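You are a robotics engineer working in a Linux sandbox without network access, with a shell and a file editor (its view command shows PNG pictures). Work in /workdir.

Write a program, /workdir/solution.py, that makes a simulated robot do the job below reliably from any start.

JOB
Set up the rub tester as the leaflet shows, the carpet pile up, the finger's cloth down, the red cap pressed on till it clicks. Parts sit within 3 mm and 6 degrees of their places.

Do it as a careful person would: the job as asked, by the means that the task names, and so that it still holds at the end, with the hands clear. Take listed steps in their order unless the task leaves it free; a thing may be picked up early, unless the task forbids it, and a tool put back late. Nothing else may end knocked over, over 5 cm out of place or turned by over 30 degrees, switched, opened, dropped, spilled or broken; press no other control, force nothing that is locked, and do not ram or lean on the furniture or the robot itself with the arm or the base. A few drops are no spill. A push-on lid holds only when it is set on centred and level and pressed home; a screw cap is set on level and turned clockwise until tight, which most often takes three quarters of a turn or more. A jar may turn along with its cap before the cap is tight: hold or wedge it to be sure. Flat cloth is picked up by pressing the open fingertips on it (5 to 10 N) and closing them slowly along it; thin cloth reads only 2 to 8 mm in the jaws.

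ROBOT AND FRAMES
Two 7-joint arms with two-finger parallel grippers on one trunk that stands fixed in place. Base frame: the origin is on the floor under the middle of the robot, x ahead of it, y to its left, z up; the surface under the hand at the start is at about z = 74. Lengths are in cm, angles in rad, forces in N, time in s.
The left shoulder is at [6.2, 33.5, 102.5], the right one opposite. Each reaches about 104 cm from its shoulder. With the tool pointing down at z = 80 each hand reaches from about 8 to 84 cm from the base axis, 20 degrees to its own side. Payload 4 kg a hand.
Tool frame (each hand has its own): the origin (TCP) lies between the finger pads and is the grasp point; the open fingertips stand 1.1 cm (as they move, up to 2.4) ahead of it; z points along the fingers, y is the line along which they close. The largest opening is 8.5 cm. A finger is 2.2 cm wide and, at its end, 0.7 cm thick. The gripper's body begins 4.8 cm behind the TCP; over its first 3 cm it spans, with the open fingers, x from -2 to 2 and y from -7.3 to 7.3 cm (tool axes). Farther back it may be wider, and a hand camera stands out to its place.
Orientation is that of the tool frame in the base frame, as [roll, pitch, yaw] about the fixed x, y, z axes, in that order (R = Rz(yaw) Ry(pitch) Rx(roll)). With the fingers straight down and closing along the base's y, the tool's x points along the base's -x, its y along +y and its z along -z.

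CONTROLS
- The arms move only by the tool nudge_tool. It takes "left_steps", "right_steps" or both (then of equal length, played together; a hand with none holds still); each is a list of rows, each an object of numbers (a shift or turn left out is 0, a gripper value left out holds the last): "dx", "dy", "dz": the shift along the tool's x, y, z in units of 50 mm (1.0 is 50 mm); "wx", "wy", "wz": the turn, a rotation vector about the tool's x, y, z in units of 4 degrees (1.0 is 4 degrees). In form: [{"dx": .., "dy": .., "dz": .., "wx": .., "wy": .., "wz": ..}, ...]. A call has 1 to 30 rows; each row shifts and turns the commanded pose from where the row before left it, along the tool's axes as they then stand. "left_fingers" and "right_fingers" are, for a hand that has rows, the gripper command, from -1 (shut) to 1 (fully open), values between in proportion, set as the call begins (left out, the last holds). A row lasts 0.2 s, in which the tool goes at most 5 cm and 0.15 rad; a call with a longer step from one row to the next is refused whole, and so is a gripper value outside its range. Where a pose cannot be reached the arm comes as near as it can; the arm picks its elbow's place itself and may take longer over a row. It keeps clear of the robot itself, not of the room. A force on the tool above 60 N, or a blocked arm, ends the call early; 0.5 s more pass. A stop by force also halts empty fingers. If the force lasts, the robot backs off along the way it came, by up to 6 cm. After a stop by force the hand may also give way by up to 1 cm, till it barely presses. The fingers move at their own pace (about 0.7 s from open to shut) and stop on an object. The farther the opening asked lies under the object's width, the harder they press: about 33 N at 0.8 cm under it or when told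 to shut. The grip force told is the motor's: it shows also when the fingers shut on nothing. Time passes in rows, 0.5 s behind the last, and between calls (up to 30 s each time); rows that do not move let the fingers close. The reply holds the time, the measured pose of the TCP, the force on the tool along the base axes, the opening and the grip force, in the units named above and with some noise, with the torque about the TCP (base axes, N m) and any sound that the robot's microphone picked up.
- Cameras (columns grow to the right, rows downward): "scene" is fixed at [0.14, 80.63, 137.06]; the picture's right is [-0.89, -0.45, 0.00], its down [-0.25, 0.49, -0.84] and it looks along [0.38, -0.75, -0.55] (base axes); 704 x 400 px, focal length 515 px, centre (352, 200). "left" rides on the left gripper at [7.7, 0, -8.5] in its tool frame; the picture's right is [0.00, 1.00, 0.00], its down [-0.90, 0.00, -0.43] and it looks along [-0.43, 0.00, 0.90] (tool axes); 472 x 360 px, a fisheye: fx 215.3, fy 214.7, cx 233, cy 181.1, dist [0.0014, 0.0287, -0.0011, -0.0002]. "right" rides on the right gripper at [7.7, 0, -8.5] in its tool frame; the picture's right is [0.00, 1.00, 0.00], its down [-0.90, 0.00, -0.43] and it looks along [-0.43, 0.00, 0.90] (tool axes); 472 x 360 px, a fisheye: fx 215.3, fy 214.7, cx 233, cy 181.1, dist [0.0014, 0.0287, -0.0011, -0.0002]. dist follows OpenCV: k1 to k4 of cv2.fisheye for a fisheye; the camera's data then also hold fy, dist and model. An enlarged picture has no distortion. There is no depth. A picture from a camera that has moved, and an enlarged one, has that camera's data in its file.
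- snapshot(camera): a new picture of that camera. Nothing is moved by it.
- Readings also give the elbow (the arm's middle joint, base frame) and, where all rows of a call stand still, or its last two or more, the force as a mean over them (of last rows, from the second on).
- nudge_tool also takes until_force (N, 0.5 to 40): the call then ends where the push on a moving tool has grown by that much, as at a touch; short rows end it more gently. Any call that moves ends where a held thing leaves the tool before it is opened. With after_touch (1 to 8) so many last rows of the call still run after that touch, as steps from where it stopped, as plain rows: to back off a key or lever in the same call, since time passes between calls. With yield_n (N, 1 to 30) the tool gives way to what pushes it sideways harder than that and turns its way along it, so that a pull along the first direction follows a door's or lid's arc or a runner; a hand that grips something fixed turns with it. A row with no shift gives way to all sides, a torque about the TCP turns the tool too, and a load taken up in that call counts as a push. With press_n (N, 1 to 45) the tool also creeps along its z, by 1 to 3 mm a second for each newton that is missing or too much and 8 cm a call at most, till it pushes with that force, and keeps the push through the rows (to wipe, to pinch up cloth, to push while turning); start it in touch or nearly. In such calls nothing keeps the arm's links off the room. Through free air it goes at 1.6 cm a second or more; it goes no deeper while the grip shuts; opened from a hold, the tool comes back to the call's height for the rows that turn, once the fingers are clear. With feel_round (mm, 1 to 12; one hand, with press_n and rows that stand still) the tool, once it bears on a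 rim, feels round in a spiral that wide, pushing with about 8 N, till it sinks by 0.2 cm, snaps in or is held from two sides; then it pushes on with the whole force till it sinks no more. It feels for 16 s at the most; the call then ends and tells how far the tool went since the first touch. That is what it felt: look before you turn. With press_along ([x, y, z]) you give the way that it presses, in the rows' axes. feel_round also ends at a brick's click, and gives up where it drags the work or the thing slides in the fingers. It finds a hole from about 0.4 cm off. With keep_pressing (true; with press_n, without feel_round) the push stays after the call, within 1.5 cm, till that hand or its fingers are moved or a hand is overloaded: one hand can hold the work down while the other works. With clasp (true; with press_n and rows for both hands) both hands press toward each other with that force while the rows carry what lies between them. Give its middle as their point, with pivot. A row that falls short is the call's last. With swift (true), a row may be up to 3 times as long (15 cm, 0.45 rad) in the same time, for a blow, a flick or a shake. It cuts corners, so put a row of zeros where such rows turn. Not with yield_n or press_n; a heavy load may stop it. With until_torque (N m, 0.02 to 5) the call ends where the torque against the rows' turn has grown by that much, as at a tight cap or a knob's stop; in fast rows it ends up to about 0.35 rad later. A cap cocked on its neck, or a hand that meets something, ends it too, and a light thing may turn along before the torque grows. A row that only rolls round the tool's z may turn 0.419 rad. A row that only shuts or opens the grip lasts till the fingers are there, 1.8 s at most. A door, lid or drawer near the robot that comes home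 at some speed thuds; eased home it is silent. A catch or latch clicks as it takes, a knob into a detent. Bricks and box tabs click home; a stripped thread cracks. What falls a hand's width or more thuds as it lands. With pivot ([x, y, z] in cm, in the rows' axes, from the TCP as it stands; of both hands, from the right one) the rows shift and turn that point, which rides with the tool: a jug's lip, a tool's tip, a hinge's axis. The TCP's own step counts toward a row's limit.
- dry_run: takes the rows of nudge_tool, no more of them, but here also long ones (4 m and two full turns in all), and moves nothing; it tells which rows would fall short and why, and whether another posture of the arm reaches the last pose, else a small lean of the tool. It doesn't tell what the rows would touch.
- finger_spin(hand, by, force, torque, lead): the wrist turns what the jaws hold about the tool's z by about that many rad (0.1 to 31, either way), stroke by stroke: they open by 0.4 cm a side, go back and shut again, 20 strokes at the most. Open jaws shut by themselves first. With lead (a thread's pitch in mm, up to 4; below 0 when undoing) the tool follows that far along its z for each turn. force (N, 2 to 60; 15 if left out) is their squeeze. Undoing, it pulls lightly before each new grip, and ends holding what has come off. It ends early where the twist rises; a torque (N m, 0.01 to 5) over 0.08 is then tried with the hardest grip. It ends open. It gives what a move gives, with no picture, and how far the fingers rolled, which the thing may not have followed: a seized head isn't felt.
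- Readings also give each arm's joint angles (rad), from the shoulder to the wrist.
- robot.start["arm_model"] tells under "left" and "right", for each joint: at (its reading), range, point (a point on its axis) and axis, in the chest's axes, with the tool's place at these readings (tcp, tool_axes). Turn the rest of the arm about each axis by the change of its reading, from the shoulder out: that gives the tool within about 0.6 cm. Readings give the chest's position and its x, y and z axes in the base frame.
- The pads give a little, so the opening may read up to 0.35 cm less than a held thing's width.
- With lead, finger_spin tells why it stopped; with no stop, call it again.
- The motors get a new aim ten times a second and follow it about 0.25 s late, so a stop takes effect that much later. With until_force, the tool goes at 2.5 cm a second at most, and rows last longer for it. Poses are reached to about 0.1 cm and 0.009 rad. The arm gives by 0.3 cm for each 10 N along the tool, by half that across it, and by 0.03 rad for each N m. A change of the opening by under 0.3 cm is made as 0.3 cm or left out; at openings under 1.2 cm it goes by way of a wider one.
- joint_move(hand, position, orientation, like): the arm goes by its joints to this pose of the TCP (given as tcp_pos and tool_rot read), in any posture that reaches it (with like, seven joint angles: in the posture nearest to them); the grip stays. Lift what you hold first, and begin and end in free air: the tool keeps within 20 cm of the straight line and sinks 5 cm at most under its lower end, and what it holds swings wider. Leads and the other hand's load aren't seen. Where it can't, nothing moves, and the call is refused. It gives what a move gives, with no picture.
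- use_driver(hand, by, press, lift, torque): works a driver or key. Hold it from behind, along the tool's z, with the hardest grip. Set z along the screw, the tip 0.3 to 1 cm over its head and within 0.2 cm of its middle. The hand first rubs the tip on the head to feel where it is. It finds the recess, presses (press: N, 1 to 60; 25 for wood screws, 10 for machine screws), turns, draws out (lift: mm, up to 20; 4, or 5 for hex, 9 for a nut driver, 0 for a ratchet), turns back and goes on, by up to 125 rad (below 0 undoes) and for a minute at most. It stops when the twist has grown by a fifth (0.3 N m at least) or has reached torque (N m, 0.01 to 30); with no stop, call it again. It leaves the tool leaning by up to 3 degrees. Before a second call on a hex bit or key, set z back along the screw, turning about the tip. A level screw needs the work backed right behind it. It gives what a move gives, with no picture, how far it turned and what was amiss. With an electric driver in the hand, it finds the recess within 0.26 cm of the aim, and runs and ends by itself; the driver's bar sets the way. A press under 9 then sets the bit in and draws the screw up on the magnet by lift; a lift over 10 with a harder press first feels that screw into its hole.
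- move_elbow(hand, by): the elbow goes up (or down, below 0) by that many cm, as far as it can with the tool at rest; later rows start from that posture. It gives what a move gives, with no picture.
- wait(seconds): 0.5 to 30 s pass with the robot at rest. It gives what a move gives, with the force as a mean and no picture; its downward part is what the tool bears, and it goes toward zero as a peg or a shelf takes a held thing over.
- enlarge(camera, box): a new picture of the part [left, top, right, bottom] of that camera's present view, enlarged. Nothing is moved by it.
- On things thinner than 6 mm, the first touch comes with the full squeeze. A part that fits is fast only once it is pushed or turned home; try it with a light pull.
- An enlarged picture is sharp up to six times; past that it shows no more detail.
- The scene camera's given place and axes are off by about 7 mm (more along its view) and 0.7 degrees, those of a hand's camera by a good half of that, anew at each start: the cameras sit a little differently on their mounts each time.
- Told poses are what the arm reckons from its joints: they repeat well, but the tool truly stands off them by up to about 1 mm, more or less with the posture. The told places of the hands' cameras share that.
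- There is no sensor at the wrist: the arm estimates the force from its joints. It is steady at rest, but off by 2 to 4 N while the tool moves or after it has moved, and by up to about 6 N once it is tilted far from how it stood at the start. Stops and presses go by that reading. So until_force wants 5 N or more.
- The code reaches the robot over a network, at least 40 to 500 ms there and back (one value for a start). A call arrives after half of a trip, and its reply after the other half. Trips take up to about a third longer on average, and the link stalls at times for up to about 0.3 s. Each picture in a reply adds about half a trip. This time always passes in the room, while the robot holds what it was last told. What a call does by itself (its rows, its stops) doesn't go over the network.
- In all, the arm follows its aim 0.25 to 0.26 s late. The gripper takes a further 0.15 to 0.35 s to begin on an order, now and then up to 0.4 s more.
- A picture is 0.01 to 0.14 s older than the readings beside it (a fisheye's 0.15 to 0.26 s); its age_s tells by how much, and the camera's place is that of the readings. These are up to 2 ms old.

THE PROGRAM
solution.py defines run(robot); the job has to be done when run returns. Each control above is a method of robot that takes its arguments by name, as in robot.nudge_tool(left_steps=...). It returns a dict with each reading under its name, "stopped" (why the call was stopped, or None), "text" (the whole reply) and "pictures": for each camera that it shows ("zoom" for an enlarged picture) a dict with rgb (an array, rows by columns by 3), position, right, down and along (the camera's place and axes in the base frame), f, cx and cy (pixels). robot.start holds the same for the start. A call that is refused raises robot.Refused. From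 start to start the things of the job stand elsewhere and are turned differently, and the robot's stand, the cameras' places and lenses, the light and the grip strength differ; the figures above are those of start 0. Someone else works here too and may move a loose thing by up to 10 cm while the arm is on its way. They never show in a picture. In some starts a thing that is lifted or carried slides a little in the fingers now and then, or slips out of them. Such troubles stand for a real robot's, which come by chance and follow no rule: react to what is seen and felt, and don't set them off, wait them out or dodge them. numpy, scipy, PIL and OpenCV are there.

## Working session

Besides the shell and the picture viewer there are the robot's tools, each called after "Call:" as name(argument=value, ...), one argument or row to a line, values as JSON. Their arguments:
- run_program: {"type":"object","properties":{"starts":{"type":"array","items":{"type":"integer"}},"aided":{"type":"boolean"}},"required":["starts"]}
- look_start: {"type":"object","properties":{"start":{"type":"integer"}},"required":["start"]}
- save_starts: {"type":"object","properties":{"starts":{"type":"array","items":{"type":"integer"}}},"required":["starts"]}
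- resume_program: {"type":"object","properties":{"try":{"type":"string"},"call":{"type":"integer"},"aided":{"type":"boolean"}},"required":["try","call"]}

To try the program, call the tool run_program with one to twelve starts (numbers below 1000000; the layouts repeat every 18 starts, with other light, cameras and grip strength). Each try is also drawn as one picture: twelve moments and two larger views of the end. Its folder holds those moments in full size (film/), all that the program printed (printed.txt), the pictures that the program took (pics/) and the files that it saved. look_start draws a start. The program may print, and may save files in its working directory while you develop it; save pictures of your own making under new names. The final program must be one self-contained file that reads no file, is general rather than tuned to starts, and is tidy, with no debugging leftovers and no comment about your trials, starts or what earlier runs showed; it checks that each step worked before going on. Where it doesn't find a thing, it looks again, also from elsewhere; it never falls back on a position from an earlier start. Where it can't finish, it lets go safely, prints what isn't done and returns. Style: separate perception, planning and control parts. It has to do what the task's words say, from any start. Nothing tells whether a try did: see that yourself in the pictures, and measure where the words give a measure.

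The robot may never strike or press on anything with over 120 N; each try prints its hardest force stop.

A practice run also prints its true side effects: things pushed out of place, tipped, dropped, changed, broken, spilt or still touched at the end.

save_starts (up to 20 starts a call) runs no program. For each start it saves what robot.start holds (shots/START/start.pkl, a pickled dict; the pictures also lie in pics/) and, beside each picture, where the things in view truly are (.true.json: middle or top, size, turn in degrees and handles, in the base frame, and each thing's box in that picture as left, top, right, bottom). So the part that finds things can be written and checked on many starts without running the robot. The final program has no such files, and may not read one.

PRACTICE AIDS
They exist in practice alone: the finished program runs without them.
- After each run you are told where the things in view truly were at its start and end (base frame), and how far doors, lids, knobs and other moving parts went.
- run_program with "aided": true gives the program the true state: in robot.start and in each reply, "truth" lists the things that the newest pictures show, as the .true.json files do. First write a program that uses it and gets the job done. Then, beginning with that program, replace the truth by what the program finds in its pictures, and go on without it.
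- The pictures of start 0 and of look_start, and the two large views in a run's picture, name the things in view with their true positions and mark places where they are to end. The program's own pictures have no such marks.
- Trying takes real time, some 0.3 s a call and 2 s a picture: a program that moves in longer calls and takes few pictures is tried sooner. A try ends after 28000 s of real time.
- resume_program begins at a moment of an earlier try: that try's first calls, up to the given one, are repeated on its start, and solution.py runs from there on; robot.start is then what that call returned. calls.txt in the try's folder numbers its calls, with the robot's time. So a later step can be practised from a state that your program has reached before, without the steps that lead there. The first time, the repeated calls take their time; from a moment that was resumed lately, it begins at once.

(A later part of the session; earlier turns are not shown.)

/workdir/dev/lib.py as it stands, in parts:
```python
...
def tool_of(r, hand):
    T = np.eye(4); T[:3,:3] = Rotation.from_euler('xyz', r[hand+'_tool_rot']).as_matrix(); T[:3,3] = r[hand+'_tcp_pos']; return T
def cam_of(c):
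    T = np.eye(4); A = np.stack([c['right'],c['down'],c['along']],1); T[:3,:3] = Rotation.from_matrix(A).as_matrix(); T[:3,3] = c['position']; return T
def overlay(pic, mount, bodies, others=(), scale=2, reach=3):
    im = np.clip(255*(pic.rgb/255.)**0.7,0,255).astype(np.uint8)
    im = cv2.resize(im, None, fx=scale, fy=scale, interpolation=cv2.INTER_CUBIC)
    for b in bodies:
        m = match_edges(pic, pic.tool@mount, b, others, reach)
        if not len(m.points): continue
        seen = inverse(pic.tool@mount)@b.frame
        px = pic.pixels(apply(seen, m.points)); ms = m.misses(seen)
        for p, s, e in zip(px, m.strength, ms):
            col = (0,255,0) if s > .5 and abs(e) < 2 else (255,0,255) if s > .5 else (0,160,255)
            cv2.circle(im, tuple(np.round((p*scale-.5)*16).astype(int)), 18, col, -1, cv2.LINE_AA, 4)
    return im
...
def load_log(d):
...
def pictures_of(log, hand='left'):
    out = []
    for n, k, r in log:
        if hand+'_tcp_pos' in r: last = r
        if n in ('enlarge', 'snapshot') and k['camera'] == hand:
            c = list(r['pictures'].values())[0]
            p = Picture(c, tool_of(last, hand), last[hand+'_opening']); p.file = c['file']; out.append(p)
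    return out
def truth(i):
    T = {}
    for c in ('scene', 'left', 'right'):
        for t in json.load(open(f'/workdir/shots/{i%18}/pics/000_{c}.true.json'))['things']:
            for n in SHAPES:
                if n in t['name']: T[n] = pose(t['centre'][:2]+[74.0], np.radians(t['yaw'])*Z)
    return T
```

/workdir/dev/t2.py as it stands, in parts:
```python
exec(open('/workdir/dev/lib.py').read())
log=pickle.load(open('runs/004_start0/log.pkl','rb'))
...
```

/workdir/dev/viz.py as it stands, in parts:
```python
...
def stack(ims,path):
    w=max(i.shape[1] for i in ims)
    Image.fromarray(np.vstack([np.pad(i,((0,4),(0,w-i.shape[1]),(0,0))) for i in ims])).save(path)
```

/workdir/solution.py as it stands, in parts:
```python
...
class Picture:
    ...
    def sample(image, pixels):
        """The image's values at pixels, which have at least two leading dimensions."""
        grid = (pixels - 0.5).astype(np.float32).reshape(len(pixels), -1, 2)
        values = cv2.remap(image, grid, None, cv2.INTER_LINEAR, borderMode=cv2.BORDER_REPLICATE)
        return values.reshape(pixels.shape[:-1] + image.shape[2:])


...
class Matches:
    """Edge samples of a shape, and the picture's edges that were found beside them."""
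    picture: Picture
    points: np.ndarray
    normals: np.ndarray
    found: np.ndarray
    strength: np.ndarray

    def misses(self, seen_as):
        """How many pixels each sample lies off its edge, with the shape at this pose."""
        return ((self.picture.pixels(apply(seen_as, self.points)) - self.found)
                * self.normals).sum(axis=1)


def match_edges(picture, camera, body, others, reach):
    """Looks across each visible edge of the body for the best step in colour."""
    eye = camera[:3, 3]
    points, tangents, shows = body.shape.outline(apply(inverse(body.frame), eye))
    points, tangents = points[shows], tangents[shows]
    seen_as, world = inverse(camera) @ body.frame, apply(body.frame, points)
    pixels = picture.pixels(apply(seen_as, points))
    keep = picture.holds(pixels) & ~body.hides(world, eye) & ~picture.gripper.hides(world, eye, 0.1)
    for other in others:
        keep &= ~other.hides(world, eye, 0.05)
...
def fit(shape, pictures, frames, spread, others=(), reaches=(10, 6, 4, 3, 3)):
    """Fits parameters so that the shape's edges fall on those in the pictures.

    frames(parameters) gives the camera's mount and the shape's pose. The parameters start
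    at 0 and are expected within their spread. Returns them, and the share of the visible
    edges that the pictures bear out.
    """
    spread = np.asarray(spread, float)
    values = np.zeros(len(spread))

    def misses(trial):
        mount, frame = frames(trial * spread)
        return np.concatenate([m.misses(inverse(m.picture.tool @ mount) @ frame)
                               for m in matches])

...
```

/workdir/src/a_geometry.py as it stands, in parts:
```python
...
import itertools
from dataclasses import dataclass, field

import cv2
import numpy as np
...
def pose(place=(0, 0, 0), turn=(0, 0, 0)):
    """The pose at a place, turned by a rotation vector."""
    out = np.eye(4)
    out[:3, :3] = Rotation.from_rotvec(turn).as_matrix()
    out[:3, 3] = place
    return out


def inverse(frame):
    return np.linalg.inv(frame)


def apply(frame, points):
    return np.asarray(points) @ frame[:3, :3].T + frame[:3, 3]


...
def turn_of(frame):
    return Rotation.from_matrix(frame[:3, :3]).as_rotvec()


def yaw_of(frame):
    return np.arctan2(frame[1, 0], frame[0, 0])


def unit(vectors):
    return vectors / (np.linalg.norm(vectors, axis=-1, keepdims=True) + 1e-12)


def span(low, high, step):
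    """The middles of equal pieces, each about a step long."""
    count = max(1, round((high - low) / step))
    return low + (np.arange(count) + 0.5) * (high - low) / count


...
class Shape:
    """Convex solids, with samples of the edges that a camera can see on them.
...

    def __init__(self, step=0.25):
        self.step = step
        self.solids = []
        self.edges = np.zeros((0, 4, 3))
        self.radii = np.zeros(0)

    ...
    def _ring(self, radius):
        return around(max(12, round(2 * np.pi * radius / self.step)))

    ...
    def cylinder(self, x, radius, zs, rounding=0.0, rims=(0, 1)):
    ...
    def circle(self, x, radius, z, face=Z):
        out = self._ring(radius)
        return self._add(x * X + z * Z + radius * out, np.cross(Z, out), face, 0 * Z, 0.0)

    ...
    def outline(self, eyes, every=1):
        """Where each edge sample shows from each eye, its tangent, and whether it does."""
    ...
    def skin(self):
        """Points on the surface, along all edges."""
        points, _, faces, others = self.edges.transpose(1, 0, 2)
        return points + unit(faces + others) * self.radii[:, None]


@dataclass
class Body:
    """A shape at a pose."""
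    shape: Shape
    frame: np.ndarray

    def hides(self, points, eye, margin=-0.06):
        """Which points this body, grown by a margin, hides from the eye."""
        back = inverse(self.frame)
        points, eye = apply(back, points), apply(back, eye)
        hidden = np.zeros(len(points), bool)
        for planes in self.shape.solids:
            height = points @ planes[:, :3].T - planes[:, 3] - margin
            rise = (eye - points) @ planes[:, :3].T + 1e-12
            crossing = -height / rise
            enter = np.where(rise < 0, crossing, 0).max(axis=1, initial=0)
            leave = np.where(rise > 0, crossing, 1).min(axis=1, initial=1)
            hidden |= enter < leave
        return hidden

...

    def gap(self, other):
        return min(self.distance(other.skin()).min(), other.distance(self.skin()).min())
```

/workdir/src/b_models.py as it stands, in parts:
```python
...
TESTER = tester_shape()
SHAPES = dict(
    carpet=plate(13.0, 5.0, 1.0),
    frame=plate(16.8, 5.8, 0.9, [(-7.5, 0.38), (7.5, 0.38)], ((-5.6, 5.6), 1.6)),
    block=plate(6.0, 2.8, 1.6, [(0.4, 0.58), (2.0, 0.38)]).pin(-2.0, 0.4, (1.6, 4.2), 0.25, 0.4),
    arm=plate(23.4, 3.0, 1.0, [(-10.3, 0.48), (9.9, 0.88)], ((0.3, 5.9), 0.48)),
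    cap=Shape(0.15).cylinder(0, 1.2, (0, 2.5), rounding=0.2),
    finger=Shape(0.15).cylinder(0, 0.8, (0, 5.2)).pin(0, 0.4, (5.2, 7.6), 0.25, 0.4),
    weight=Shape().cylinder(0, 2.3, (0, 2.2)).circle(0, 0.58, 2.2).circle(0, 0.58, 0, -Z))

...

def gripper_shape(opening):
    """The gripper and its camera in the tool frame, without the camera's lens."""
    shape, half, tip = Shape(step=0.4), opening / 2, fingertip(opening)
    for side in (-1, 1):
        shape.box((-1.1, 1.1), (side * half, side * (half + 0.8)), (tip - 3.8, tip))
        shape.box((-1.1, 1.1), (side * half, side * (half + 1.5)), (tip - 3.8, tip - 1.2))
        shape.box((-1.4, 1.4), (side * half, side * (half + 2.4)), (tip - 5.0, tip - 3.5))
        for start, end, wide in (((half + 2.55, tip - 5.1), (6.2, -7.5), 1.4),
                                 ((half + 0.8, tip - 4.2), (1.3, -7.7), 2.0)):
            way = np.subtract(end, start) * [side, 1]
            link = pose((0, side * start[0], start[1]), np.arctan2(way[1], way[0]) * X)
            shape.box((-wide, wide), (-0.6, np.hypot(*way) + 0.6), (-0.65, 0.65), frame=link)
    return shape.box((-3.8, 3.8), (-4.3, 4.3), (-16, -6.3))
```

View /workdir/pics/a.png

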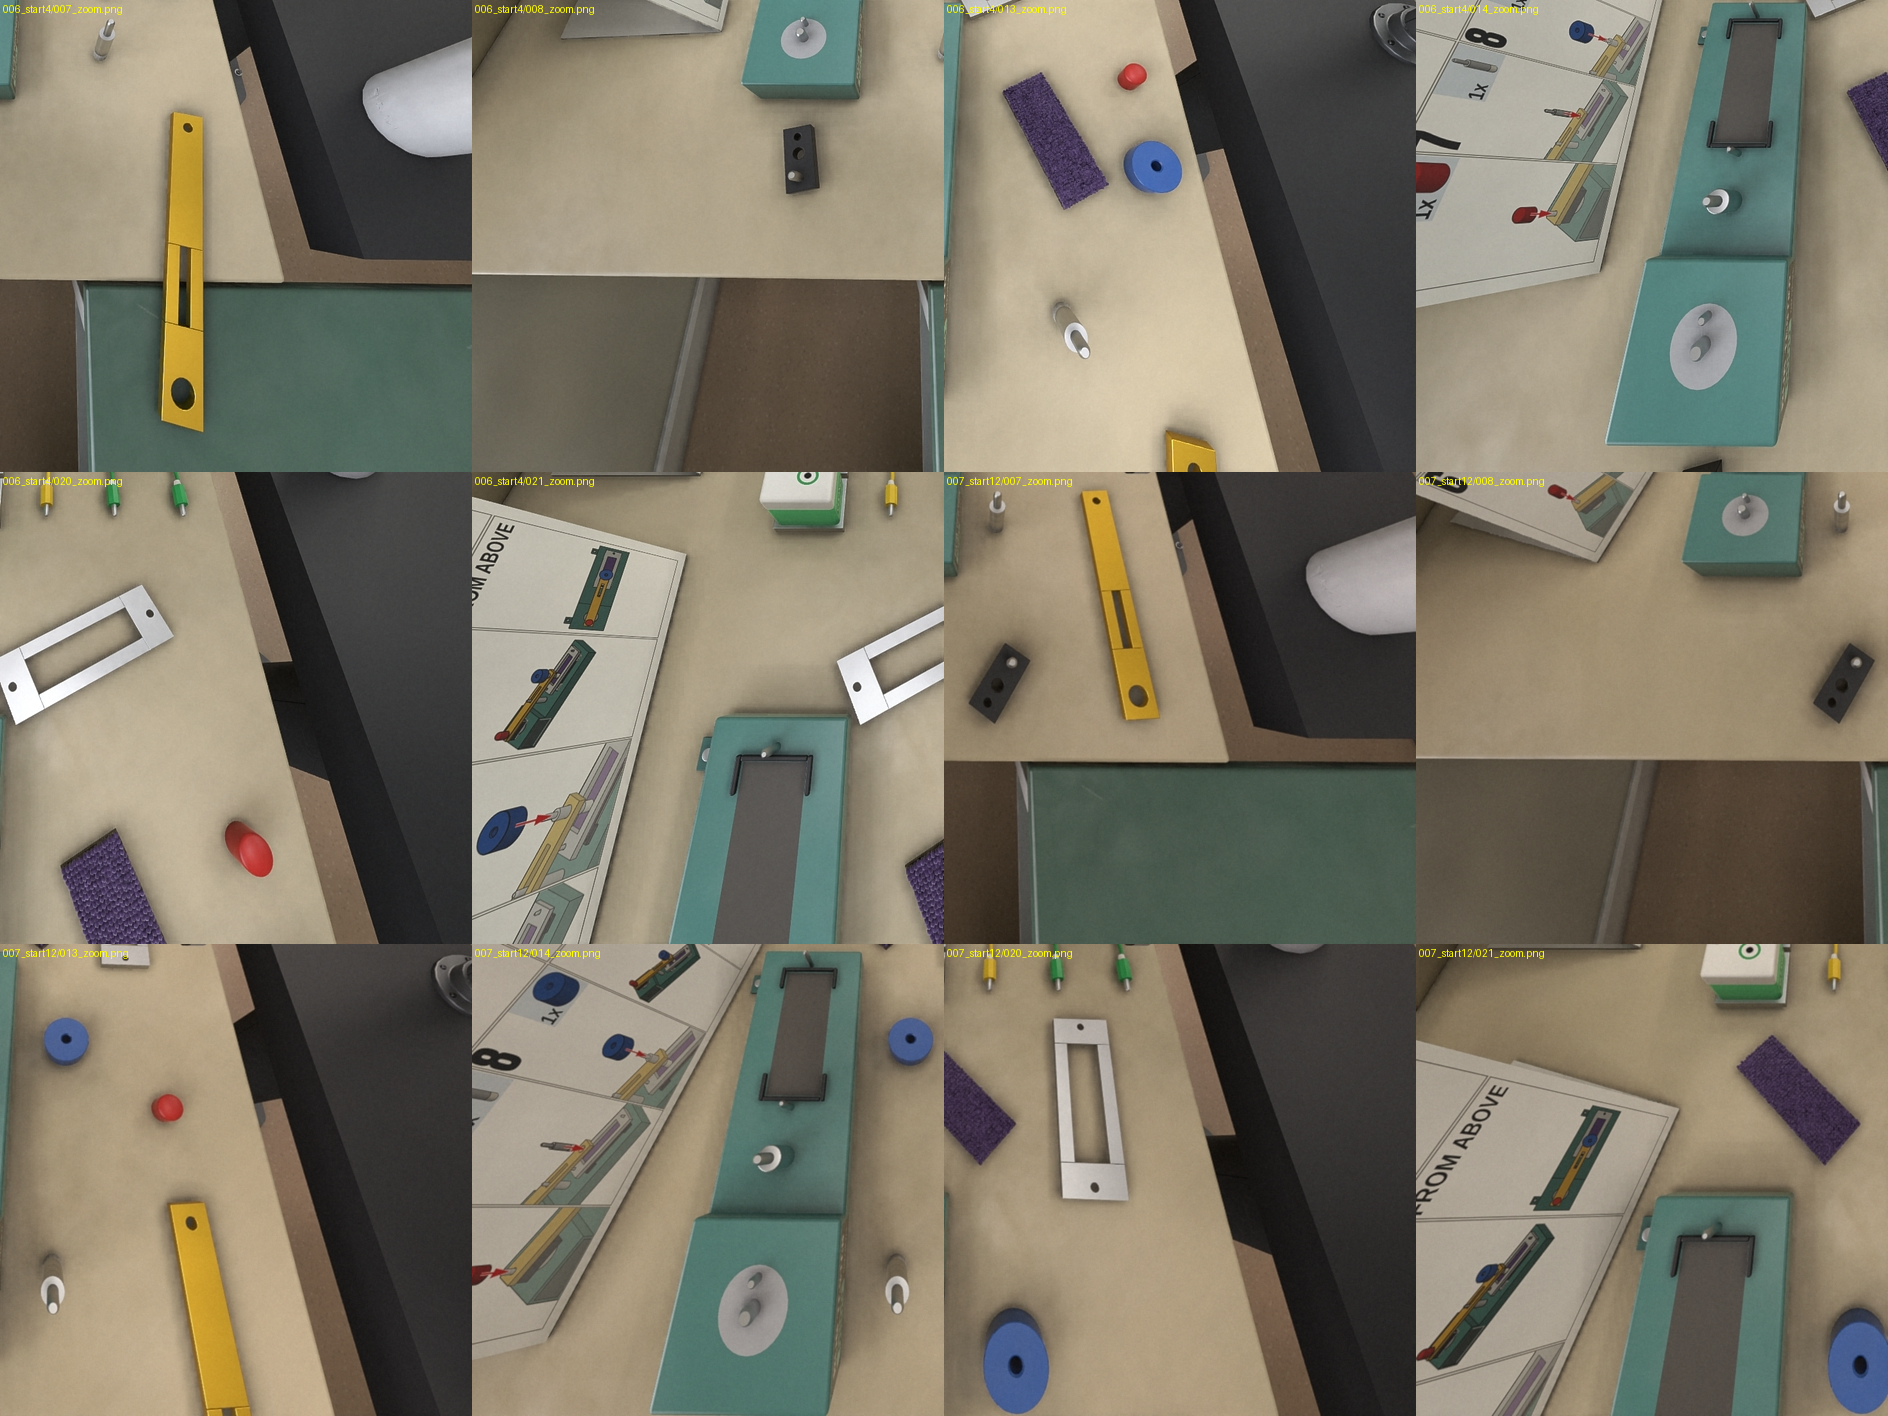

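```bash
cd /workdir; cat > src/c_perception.py <<'EOF'

# ======================================================================================
# Perception
# ======================================================================================

# Tests on log(red / green), log(blue / green) and log(green), each less the bench's own.
COLOURS = dict(
    tester=lambda red, blue, light: (red < -0.2) & (blue > 0) & (blue < 0.4),
    carpet=lambda red, blue, light: (red > -0.05) & (blue > 0.3) & (light < -0.4),
    frame=lambda red, blue, light: (abs(red) < 0.16) & (blue > 0.08) & (light > -0.7),
    block=lambda red, blue, light: (abs(red) < 0.2) & (abs(blue) < 0.3) & (light < -0.75),
    arm=lambda red, blue, light: blue < -0.5,
    cap=lambda red, blue, light: red > 0.45,
    finger=lambda red, blue, light: (abs(red) < 0.16) & (blue > 0.08) & (light > -0.7),
    weight=lambda red, blue, light: (red < -0.15) & (blue > 0.42))


class Lens:
    """Maps points in a camera's frame to pixels."""

    def __init__(self, data):
        self.focal = np.array([data["f"], data.get("fy", data["f"])])
        self.centre = np.array([data["cx"], data["cy"]])
        self.fisheye = data["dist"] if data.get("model") == "fisheye" else None
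        self.size = np.array(data["rgb"].shape[1::-1])

    def pixels(self, points):
        flat, depth = points[..., :2], points[..., 2:]
        if self.fisheye is None:
            return self.centre + self.focal * flat / np.maximum(depth, 1e-3)
        reach = np.linalg.norm(flat, axis=-1, keepdims=True) + 1e-9
        angle = np.arctan2(reach, depth)
        bent = angle * np.polyval(np.r_[self.fisheye[::-1], 1], angle ** 2)
        return self.centre + self.focal * flat * bent / reach

    def holds(self, pixels):
        inside = ((pixels > 4) & (pixels < self.size - 4)).all(axis=-1)
        if self.fisheye is not None:
            inside &= np.linalg.norm(pixels - self.centre, axis=-1) < 0.47 * self.size[0]
        return inside


class Camera:
    """A hand's camera: its wide lens, its mount on the tool, and how it sees the bench."""

    def __init__(self, data, tool):
        axes = np.stack([data["right"], data["down"], data["along"]], axis=1)
        self.mount = inverse(tool) @ pose(data["position"], Rotation.from_matrix(axes).as_rotvec())
        self.lens = Lens(data)
        self.bench_tint = None

    def boxes(self, tool, points, longest=210):
        """The boxes of the wide view that have to be enlarged to show these points."""
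        pixels = self.lens.pixels(apply(inverse(tool @ self.mount), points))
        pixels = np.clip(pixels, 0, self.lens.size)
        low, high = pixels.min(axis=0), pixels.max(axis=0)
        counts = np.ceil((high - low + 1) / longest)
        half = max(40, ((high - low) / counts).max() / 2 + 8)
        middles = itertools.product(*(span(a, b + 1, (b + 1 - a) / n)
                                      for a, b, n in zip(low, high, counts)))
        middles = [np.clip(middle, half, self.lens.size - half) for middle in middles]
        return [[int(edge) for edge in np.r_[middle - half, middle + half]] for middle in middles]


def sample(image, pixels):
    """The image's values at pixels, which have at least two leading dimensions."""
    grid = (pixels - 0.5).astype(np.float32).reshape(len(pixels), -1, 2)
    values = cv2.remap(image, grid, None, cv2.INTER_LINEAR, borderMode=cv2.BORDER_REPLICATE)
    return values.reshape(pixels.shape[:-1] + image.shape[2:])


class Picture:
    """A picture from a hand's camera, with the tool's pose and opening when it was taken."""

    def __init__(self, data, camera, tool, opening):
        self.camera, self.tool, self.lens = camera, tool, Lens(data)
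        self.gripper = Body(gripper_shape(opening), tool)
        self.levels = cv2.GaussianBlur(data["rgb"].astype(np.float32) + 15, (0, 0), 0.8)

    @property
    def frame(self):
        return self.tool @ self.camera.mount

    def pixels(self, points):
        return self.lens.pixels(apply(inverse(self.frame), points))

    def shows(self, points, others=()):
        """Which points lie in the picture, behind neither the gripper nor other bodies."""
        seen = self.lens.holds(self.pixels(points))
        for body in (self.gripper, *others):
            seen[seen] = ~body.hides(points[seen], self.frame[:3, 3], margin=0.08)
        return seen

    def scale_at(self, point):
        """Pixels to the cm at a point."""
        return self.lens.focal[0] / np.linalg.norm(point - self.frame[:3, 3])

    @cached_property
    def tints(self):
        red, green, blue = np.log(cv2.GaussianBlur(self.levels, (0, 0), 1.0) - 9).transpose(2, 0, 1)
        return np.dstack([red - green, blue - green, green])

    @cached_property
    def colours(self):
        """The tints less the bench's, whose brightness is taken from this picture."""
        colours = self.tints - self.camera.bench_tint
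        bench = (np.abs(colours) < [0.04, 0.06, 0.6]).all(axis=-1)
        if bench.mean() > 0.1:
            colours[..., 2] -= np.median(colours[..., 2][bench])
        return colours

    def coloured(self, name, points):
        """Which points show in the colour of the named thing."""
        if not len(points):
            return np.zeros(0, bool)
        return COLOURS[name](*sample(self.colours, self.pixels(points)[:, None])[:, 0].T)

    @cached_property
    def edge_field(self):
        """Edges as vectors at twice the angle of their normal, of a length up to 1."""
        levels = cv2.GaussianBlur(self.levels, (0, 0), 0.8)
        mean = levels.mean(axis=2, keepdims=True)
        dx, dy = (cv2.Sobel(levels, -1, *order) / (8 * mean) for order in ((1, 0), (0, 1)))
        doubled = np.dstack([(dx * dx - dy * dy).sum(axis=2), (2 * dx * dy).sum(axis=2)])
        return doubled / (np.linalg.norm(doubled, axis=2, keepdims=True) + 0.04 ** 2)


# ---- fitting a shape's edges to pictures ----------------------------------------------

@dataclass
class Matches:
    """Edge samples of a shape, and the picture's edges that were found beside them."""
    picture: Picture
    points: np.ndarray
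    normals: np.ndarray
    found: np.ndarray
    strength: np.ndarray

    def misses(self, mount, frame):
        """How many pixels each sample lies off its edge, with the shape at this pose."""
        points = apply(inverse(self.picture.tool @ mount) @ frame, self.points)
        return ((self.picture.lens.pixels(points) - self.found) * self.normals).sum(axis=1)


def match_edges(picture, mount, body, others, reach):
    """Looks across each visible edge of the body for the best step in colour."""
    eye = (picture.tool @ mount)[:3, 3]
    points, tangents, keep = body.shape.outline(apply(inverse(body.frame), eye))
    world = apply(body.frame, points[keep])
    keep[keep] = picture.shows(world, others) & ~body.hides(world, eye, margin=-0.06)
    points, tangents = points[keep], tangents[keep]
    seen_as = inverse(picture.tool @ mount) @ body.frame
    pixels = picture.lens.pixels(apply(seen_as, points))
    if not len(points):
        return Matches(picture, points, pixels, pixels, np.zeros(0))
    along = unit(picture.lens.pixels(apply(seen_as, points + 0.02 * tangents)) - pixels)
    normals = along[:, ::-1] * [-1, 1]
    offsets = np.arange(-reach - 1, reach + 1.25, 0.5)
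    grid = (pixels[:, None, None] + offsets[:, None, None] * normals[:, None, None]
            + np.linspace(-3, 3, 5)[:, None] * along[:, None, None])
    profile = sample(picture.levels, grid).mean(axis=2)
    step = np.linalg.norm(profile[:, 2:] - profile[:, :-2], axis=-1)
    before, middle, after, offsets = step[:, :-2], step[:, 1:-1], step[:, 2:], offsets[2:-2]
    peaks = np.where((middle >= before) & (middle > after), middle, 0)
    best = np.argmax(np.sqrt(peaks) * np.exp(-(offsets / reach) ** 2), axis=1)
    each = np.arange(len(best))
    before, middle, after, peak = (a[each, best] for a in (before, middle, after, peaks))
    fine = np.clip(0.25 * (after - before) / (2 * middle - before - after + 1e-9), -0.5, 0.5)
    found = pixels + (offsets[best] + fine)[:, None] * normals
    contrast = peak / profile[each, best + 2].mean(axis=1)
    return Matches(picture, points, normals, found, np.clip((contrast - 0.015) / 0.04, 0, 1))


def fit(shape, pictures, frames, spread, others=(), reach=8):
    """Fits parameters so that the shape's edges fall on those in the pictures.

    frames(parameters) gives the camera's mount and the shape's pose. The parameters start
    at 0 and are expected within their spread. Returns the two frames, and the share of the
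    visible edges that the pictures bear out.
    """
    spread = np.asarray(spread, float)
    values, identity = np.zeros(len(spread)), np.eye(len(spread))

    def misses(trial):
        both = frames(trial * spread)
        return np.concatenate([m.misses(*both) for m in matches])

    for window in np.maximum(3, np.round(reach * 0.7 ** np.arange(6))):
        mount, frame = frames(values * spread)
        matches = [match_edges(p, mount, Body(shape, frame), others, window) for p in pictures]
        strength = np.concatenate([m.strength for m in matches])
        if len(strength) < 15:
            return mount, frame, 0.0
        miss = misses(values)
        slopes = np.stack([(misses(values + 1e-3 * e) - miss) / 1e-3 if s else 0 * miss
                           for e, s in zip(identity, spread)], axis=1)
        change = np.zeros(len(values))
        for scale in window * np.array([1.0, 0.7, 0.5, 0.4, 0.4]):
            weights = 0.3 * strength / (1 + ((miss + slopes @ change) / scale) ** 2) ** 2
            change = -np.linalg.solve((slopes.T * weights) @ slopes + identity,
                                      (slopes.T * weights) @ miss + values)
        values = values + change
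    return *frames(values * spread), float(np.mean(strength * (np.abs(misses(values)) < 2)))


def moved(frame, change, pivot):
    """The frame, shifted and turned by six numbers in the axes of the pivot."""
    return pivot @ pose(change[:3], change[3:]) @ inverse(pivot) @ frame


def refine(body, pictures, spread, others=(), pivot=None, reach=8):
    """The body at the nearby pose that fits the pictures best, and the support for it."""
    mount = pictures[0].camera.mount
    pivot = pose(body.middle()) if pivot is None else pivot
    _, frame, support = fit(body.shape, pictures, lambda v: (mount, moved(body.frame, v, pivot)),
                            spread, others, reach)
    return Body(body.shape, frame), support


def score_poses(shape, frames, pictures, slack):
    """How well the shape's edges, at each of many poses, lie within slack of the pictures'."""
    total, count = np.zeros(len(frames)), np.zeros(len(frames))
    turns, places = frames[:, :3, :3], frames[:, None, :3, 3]
    typical = Body(shape, frames[len(frames) // 2])
    for picture in pictures:
        if not picture.lens.holds(picture.pixels(typical.skin())).any():
            continue
        blur = max(1.0, 0.6 * slack * picture.scale_at(typical.middle()))
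        edges = cv2.GaussianBlur(picture.edge_field, (0, 0), blur) * max(1.0, blur / 1.5)
        eyes = ((picture.frame[:3, 3] - places) @ turns)[:, 0]
        points, tangents, shows = shape.outline(eyes, every=1 + len(shape.radii) // 200)
        points = points @ turns.transpose(0, 2, 1) + places
        pixels = picture.pixels(points)
        along = picture.pixels(points + 0.02 * tangents @ turns.transpose(0, 2, 1)) - pixels
        u, v = unit(along).transpose(2, 0, 1)
        there = sample(edges, pixels)
        agreement = np.clip(there[..., 0] * (v * v - u * u) - there[..., 1] * 2 * u * v, -0.3, 1)
        shows &= picture.lens.holds(pixels)
        total += (agreement * shows).sum(axis=1)
        count += shows.sum(axis=1)
    return total / (count + 0.3 * count.max() + 1)


def lattice(frame, pivot, *ranges):
    """The frame at all combinations of three shifts and three turns about the pivot."""
    changes = np.array(list(itertools.product(*ranges)), float)
    steps = np.tile(np.eye(4), (len(changes), 1, 1))
    steps[:, :3, :3] = Rotation.from_rotvec(changes[:, 3:]).as_matrix()
    steps[:, :3, 3] = changes[:, :3]
    return pivot @ steps @ inverse(pivot) @ frame


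def within(limit, step):
    count = int(np.ceil(limit / step))
    return step * np.arange(-count, count + 1)


def best_poses(shape, frames, pictures, slack, count):
    """The few best of many poses, each unlike those before it."""
    scores = score_poses(shape, frames, pictures, slack)
    probes = frames[:, :3] @ np.c_[shape.corners(), np.ones(8)].T
    best = []
    while len(best) < count and scores.max() > 0.05:
        index = np.argmax(scores)
        best.append(Body(shape, frames[index]))
        scores[np.abs(probes - probes[index]).max(axis=(1, 2)) < 2.2 * slack] = 0
    return best


def colour_share(name, body, pictures, others=()):
    """The share of the body's faces, in so far as they show, that has the right colour."""
    points, _, faces, sides = body.shape.edges[::3].transpose(1, 0, 2)
    rims = np.linalg.norm(sides, axis=1) > 0
    points = apply(body.frame, (points - 0.25 * (faces + sides))[rims])
    hits = np.concatenate([p.coloured(name, points[p.shows(points, others)]) for p in pictures])
    return float(hits.sum() / (len(hits) + 1))


# ---- finding things on the bench ------------------------------------------------------

def bench_grid(xs, ys, z, step):
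    grid = np.meshgrid(span(*xs, step), span(*ys, step), [z], indexing="ij")
    return np.stack(grid, axis=-1)[:, :, 0]


def learn_bench_tint(pictures, points):
    tints = [sample(p.tints, p.pixels(points[p.shows(points)])[:, None])[:, 0]
             for p in pictures if p.shows(points).any()]
    pictures[0].camera.bench_tint = np.median(np.concatenate(tints), axis=0)


def blobs(name, pictures, grid, others=()):
    """The patches of a thing's colour on a level grid: middle, sides and yaw of each."""
    points = grid.reshape(-1, 3)
    votes, views = np.zeros(len(points)), np.zeros(len(points))
    for picture in pictures:
        seen = np.flatnonzero(picture.lens.holds(picture.pixels(points)))
        hit = np.concatenate([picture.coloured(name, points[part])
                              for part in np.array_split(seen, 1 + len(seen) // 30000)])
        votes[seen[hit][picture.shows(points[seen[hit]], others)]] += 1
    mask = cv2.morphologyEx((votes > 0).reshape(grid.shape[:2]).astype(np.uint8),
                            cv2.MORPH_CLOSE, np.ones((3, 3)))
    count, labels = cv2.connectedComponents(mask)
    for label in range(1, count):
        cells = grid[labels == label]
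        if len(cells) >= 6:
            middle, sides, angle = cv2.minAreaRect(cells[:, :2].astype(np.float32))
            yaw = np.radians(angle) + (np.pi / 2 if sides[1] > sides[0] else 0)
            yield np.array(middle), np.sort(sides)[::-1], yaw


def candidates(shape, rest, blob, z):
    """Poses on the bench, in a given rest, at which the shape might make this blob."""
    middle, sides, yaw = blob
    length, width, height = np.ptp(apply(rest, shape.corners()), axis=0)
    if not (0.4 * length < sides[0] < length + height + 4 and sides[1] < width + height + 4):
        return None
    step = 0.25 + length / 60
    along, across = np.abs(sides - [length, width]) / 2 + 0.6
    if shape.round and abs(rest[2, 2]) > 0.9:
        turns = [0]
    elif length > 10:
        turns = np.r_[within(0.08, 0.03), np.pi + within(0.08, 0.03)]
    else:
        turns = span(0, 2 * np.pi, 0.15)
    pivot = pose((*middle, z), yaw * Z)
    return lattice(pivot @ rest, pivot, within(along, step), within(across, step), [0], [0], [0],
                   turns)


def find(name, shape, rests, pictures, grid, z, others=()):
    """The likeliest pose of a thing that rests on the bench, and the support for it."""
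    guesses = []
    for blob in blobs(name, pictures, grid, others):
        for rest in rests:
            frames = candidates(shape, rest, blob, z)
            if frames is not None:
                guesses += best_poses(shape, frames, pictures, 0.35, 3)
    best = None, 0.0
    if guesses:
        scores = [score_poses(shape, guess.frame[None], pictures, 0.35)[0] for guess in guesses]
        for index in np.argsort(scores)[::-1][:5]:
            body, support = refine(guesses[index], pictures, (0.5, 0.5, 0.1, 0, 0, 0.1), others)
            if support > best[1] and colour_share(name, body, pictures, others) > 0.15:
                best = body, support
    return best

EOF
python3 - <<'EOF'
s=open('/workdir/src/a_geometry.py').read()
s=s.replace("from dataclasses import dataclass, field\n","from dataclasses import dataclass\nfrom functools import cached_property, lru_cache\n")
s=s.replace("""    def __init__(self, step=0.25):
        self.step = step
""","""    def __init__(self, step=0.25, round=False):
        self.step, self.round = step, round
""")
s=s.replace("max(12, round(2 * np.pi * radius / self.step))","max(12, int(2 * np.pi * radius / self.step))")
s=s.replace("""        return points + unit(faces + others) * self.radii[:, None]
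""","""        return points + unit(faces + others) * self.radii[:, None]

    def corners(self):
        \"\"\"The corners of the box around the shape.\"\"\"
        skin = self.skin()
        return np.array(list(itertools.product(*zip(skin.min(axis=0), skin.max(axis=0)))))
""")
s=s.replace("def hides(self, points, eye, margin=-0.06):","def hides(self, points, eye, margin):")
s=s.replace("""    def gap(self, other):""","""    def middle(self):
        return apply(self.frame, self.shape.corners().mean(axis=0))

    def gap(self, other):""")
open('/workdir/src/a_geometry.py','w').write(s)
s=open('/workdir/src/b_models.py').read()
s=s.replace("cap=Shape(0.15)","cap=Shape(0.15, round=True)").replace("weight=Shape().cyl","weight=Shape(round=True).cyl")
s=s.replace("finger=Shape(0.15).cylinder(0, 0.8, (0, 5.2)).pin","finger=Shape(0.15, round=True).cylinder(0, 0.8, (0, 5.2), rims=(0,)).circle(0, 0.8, 5.2).pin")
s=s.replace("def gripper_shape(opening):","@lru_cache(maxsize=None)\ndef gripper_shape(opening):")
open('/workdir/src/b_models.py','w').write(s)
s=open('/workdir/dev/lib.py').read()
s=s.replace("m = match_edges(pic, pic.tool@mount, b, others, reach)","m = match_edges(pic, mount, b, [o for o in list(others)+list(bodies) if o is not b], reach)")
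s=s.replace("px = pic.pixels(apply(seen, m.points)); ms = m.misses(seen)","px = pic.lens.pixels(apply(seen, m.points)); ms = m.misses(mount, b.frame)")
s=s.replace("np.clip(255*(pic.rgb/255.)**0.7,0,255)","np.clip(255*(np.maximum(pic.levels-15,0)/255.)**0.7,0,255)")
s=s.replace("    out = []\n","    out = []; camera = Camera(log[0][2]['pictures'][hand], tool_of(log[0][2], hand))\n").replace("Picture(c, tool_of","Picture(c, camera, tool_of")
open('/workdir/dev/lib.py','w').write(s)
EOF
cat > dev/t3.py <<'EOF'
exec(open('/workdir/dev/lib.py').read())
import time
for i in map(int,sys.argv[1:]):
    d=glob.glob(f'runs/00[67]_start{i}')[0]
    pics=[p for p in pictures_of(load_log(d)) if p.lens.fisheye is None]
    t=time.time()
    learn_bench_tint(pics,bench_grid((36,48),(-10,40),74,1).reshape(-1,3))
    rest=pose(-TESTER.corners().mean(0)*[1,1,0])
    T,s=find('tester',TESTER,[rest],pics,bench_grid((40,80),(-15,45),77,0.5),74)
    M0=pics[0].camera.mount
    M,F,s2=fit(TESTER,pics,lambda v:(M0@pose(v[:3],v[3:6]),moved(T.frame,np.r_[v[6:8],0,0,0,v[8]],pose(T.middle()))),[.3]*3+[.006]*3+[1,1,.03])
    pics[0].camera.mount=M; T=Body(TESTER,F)
    print(i,'tester',np.round(F[:2,3],1),round(np.degrees(yaw_of(F)),1),round(s,2),round(s2,2),np.round((inverse(M0)@M)[:3,3],2),np.round(turn_of(inverse(M0)@M),3),round(time.time()-t,1),end=' | ')
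    tr=truth(i); others=[T]
    for n in ('carpet','arm','cap','weight','block','frame','finger'):
        h=SHAPES[n].corners()[:,2].max(); h={'block':1.6,'finger':5.2}.get(n,h)
        b,s=find(n,SHAPES[n],[np.eye(4)],pics,bench_grid((F[0,3]-33,F[0,3]+7),(-25,60),74+h,0.25),74,others)
        if b is None: print(n,'NONE',end='; '); continue
        others.append(b)
        e=np.linalg.norm(b.frame[:2,3]-tr[n][:2,3]); y=np.degrees(yaw_of(inverse(tr[n])@b.frame))
        y=0 if SHAPES[n].round else (y+90)%180-90 if n in('carpet','frame') else y
        print(f'{n[:3]} {e:.1f} {y:.0f} {s:.2f}'+(' BAD' if e>1 or abs(y)>5 else ''),end='; ')
    print(round(time.time()-t,1))
EOF
python3 dev/t3.py $(seq 0 17)
```

```text
0 tester [53.5 26.9] -90.0 0.92 0.92 [-0.01 -0.03  0.01] [ 0.001 -0.001  0.002] 1.6 | car 0.2 -0 1.00; arm 0.2 -0 1.00; cap 0.1 0 1.00; wei 0.1 0 0.95; blo 0.1 0 0.98; fra 0.2 0 0.95; fin 0.1 0 0.92; 4.9
1 tester [58.8 31.7] -89.9 0.94 0.95 [-0.    0.    0.01] [ 0.003 -0.002  0.003] 0.7 | car 0.5 1 1.00; arm 0.5 0 0.94; cap 0.5 0 1.00; wei 0.5 0 0.93; blo 0.5 -0 0.96; fra 0.5 1 0.99; fin 0.5 0 0.88; 4.8
2 tester [63.6 27.6] -89.8 0.95 0.94 [-0.02 -0.02  0.04] [-0.002 -0.001 -0.   ] 0.7 | car 0.6 0 0.99; arm 0.5 0 0.90; cap 0.4 0 1.00; wei 0.6 0 1.00; blo 0.5 1 0.96; fra 0.6 0 0.98; fin 0.6 0 0.94; 5.4
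3 tester [57.9 36.6] -90.0 0.96 0.96 [ 0.04  0.   -0.06] [-0.004  0.001 -0.002] 1.6 | car 0.7 -0 0.94; arm 0.6 0 1.00; cap 0.6 0 0.91; wei 1.0 0 0.94 BAD; blo 0.7 -0 0.97; fra 0.6 0 0.90; fin 0.6 0 0.98; 8.1
4 tester [53.2 26.8] -90.1 0.94 0.92 [-0.    0.01  0.02] [ 0.005  0.004 -0.004] 1.6 | car 0.4 0 1.00; arm 0.4 -0 0.97; cap 0.4 0 1.00; wei 0.5 0 0.96; blo 0.3 0 0.98; fra 0.3 -0 1.00; fin 0.3 0 0.93; 8.4
5 tester [68.7 26.4] -90.1 0.9 0.93 [-0.04  0.03 -0.06] [-0.004 -0.003  0.009] 0.9 | car 0.8 2 0.59; arm 0.7 -1 0.98; cap 0.5 0 0.69; wei 0.6 0 0.71; blo 0.7 -1 0.76; fra 0.7 0 0.92; fin 0.5 0 0.85; 9.3
6 tester [68.5 31.5] -90.0 0.83 0.94 [-0.1   0.13 -0.06] [ 0.007 -0.004  0.008] 0.8 | car 0.5 0 0.75; arm 0.5 -0 1.00; cap 0.6 0 0.90; wei 0.5 0 0.94; blo 0.6 -0 0.93; fra 0.5 -0 0.96; fin 55.9 0 0.66 BAD; 7.0
7 tester [63.6 27. ] -90.1 0.92 0.92 [-0.01  0.02 -0.03] [ 0.002  0.001 -0.003] 0.9 | car 0.1 0 0.95; arm 0.1 0 1.00; cap 0.0 0 1.00; wei 0.0 0 0.99; blo 0.1 -1 0.97; fra 0.1 0 0.98; fin 0.1 0 0.96; 8.0
8 tester [58.5 27.6] -90.0 0.93 0.93 [-0.   -0.04  0.08] [-0.001 -0.     0.003] 1.6 | car 0.7 -0 1.00; arm 0.6 -0 0.96; cap 0.6 0 1.00; wei 0.6 0 0.98; blo 0.6 0 0.96; fra 0.6 -1 0.95; fin 0.9 0 0.89; 7.8
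9 tester [68.6 26.9] -90.0 0.94 0.94 [-0.01 -0.03  0.08] [-0.001  0.005  0.001] 0.9 | car 0.2 -0 0.86; arm 0.2 0 1.00; cap 0.2 0 0.94; wei 0.1 0 0.94; blo 0.1 -1 0.97; fra 0.2 -0 0.99; fin 0.1 0 0.93; 9.9
10 tester [58.8 27. ] -90.0 0.93 0.92 [-0.01 -0.02  0.05] [0.002 0.001 0.002] 1.7 | car 0.4 -0 1.00; arm 0.2 -0 0.95; cap 0.3 0 1.00; wei 0.3 0 0.94; blo 0.3 -1 0.95; fra 0.2 0 0.99; fin 0.3 0 0.92; 7.1
11 tester [69.  27.1] -90.0 0.85 0.95 [-0.02 -0.02  0.05] [ 0.01  -0.002  0.003] 0.8 | car 0.5 1 1.00; arm 0.5 -0 1.00; cap 0.5 0 1.00; wei 0.5 0 1.00; blo 0.5 -0 0.95; fra 0.5 -0 0.98; fin 0.5 0 0.96; 10.0
12 tester [53.5 27.6] -90.0 0.81 0.89 [ 0.04 -0.23  0.42] [ 0.004  0.002 -0.003] 2.0 | car 0.6 0 1.00; arm 0.6 0 1.00; cap 0.6 0 1.00; wei 0.5 0 0.95; blo 0.7 -0 0.92; fra 0.5 0 0.92; fin 0.6 0 0.95; 6.0
13 tester [58.4 32.3] -90.0 0.92 0.92 [-0.04 -0.03  0.03] [0.002 0.003 0.003] 1.9 | car 0.2 0 0.98; arm 0.3 -0 0.91; cap 0.2 0 0.89; wei 0.2 0 0.94; blo 0.2 0 0.96; fra 0.2 -0 1.00; fin 0.2 0 0.89; 8.7
14 tester [64.1 31.8] -90.0 0.93 0.95 [-0.    0.02 -0.03] [ 0.007 -0.002  0.   ] 0.8 | car 0.7 -0 0.97; arm 0.6 0 1.00; cap 0.6 0 1.00; wei 0.6 0 0.95; blo 0.6 -1 0.90; fra 0.7 0 0.96; fin 0.6 0 0.98; 8.0
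15 tester [63.4 26.9] -90.1 0.96 0.96 [-0.03  0.06 -0.01] [ 0.009 -0.     0.002] 0.9 | car 0.1 0 0.96; arm 0.2 -0 1.00; cap 0.2 0 0.97; wei 0.1 0 1.00; blo 0.2 1 0.94; fra 0.2 0 0.99; fin 0.2 0 0.88; 7.3
16 tester [68.3 32. ] -89.9 0.89 0.94 [-0.03  0.03 -0.03] [ 0.006 -0.     0.004] 0.9 | car 0.1 -1 0.92; arm 0.1 -0 0.99; cap 0.2 0 1.00; wei 0.2 0 1.00; blo 0.3 -1 0.97; fra 0.1 0 0.96; fin 54.2 0 0.81 BAD; 8.1
17 tester [53.3 27. ] -90.0 0.87 0.86 [ 0.01 -0.1   0.06] [-0.002  0.002  0.005] 2.2 | car 0.3 0 1.00; arm 0.3 -1 0.97; cap 0.2 0 1.00; wei 0.3 0 0.90; blo 0.2 -0 0.96; fra 0.3 -1 0.90; fin 0.3 0 0.86; 7.2
```

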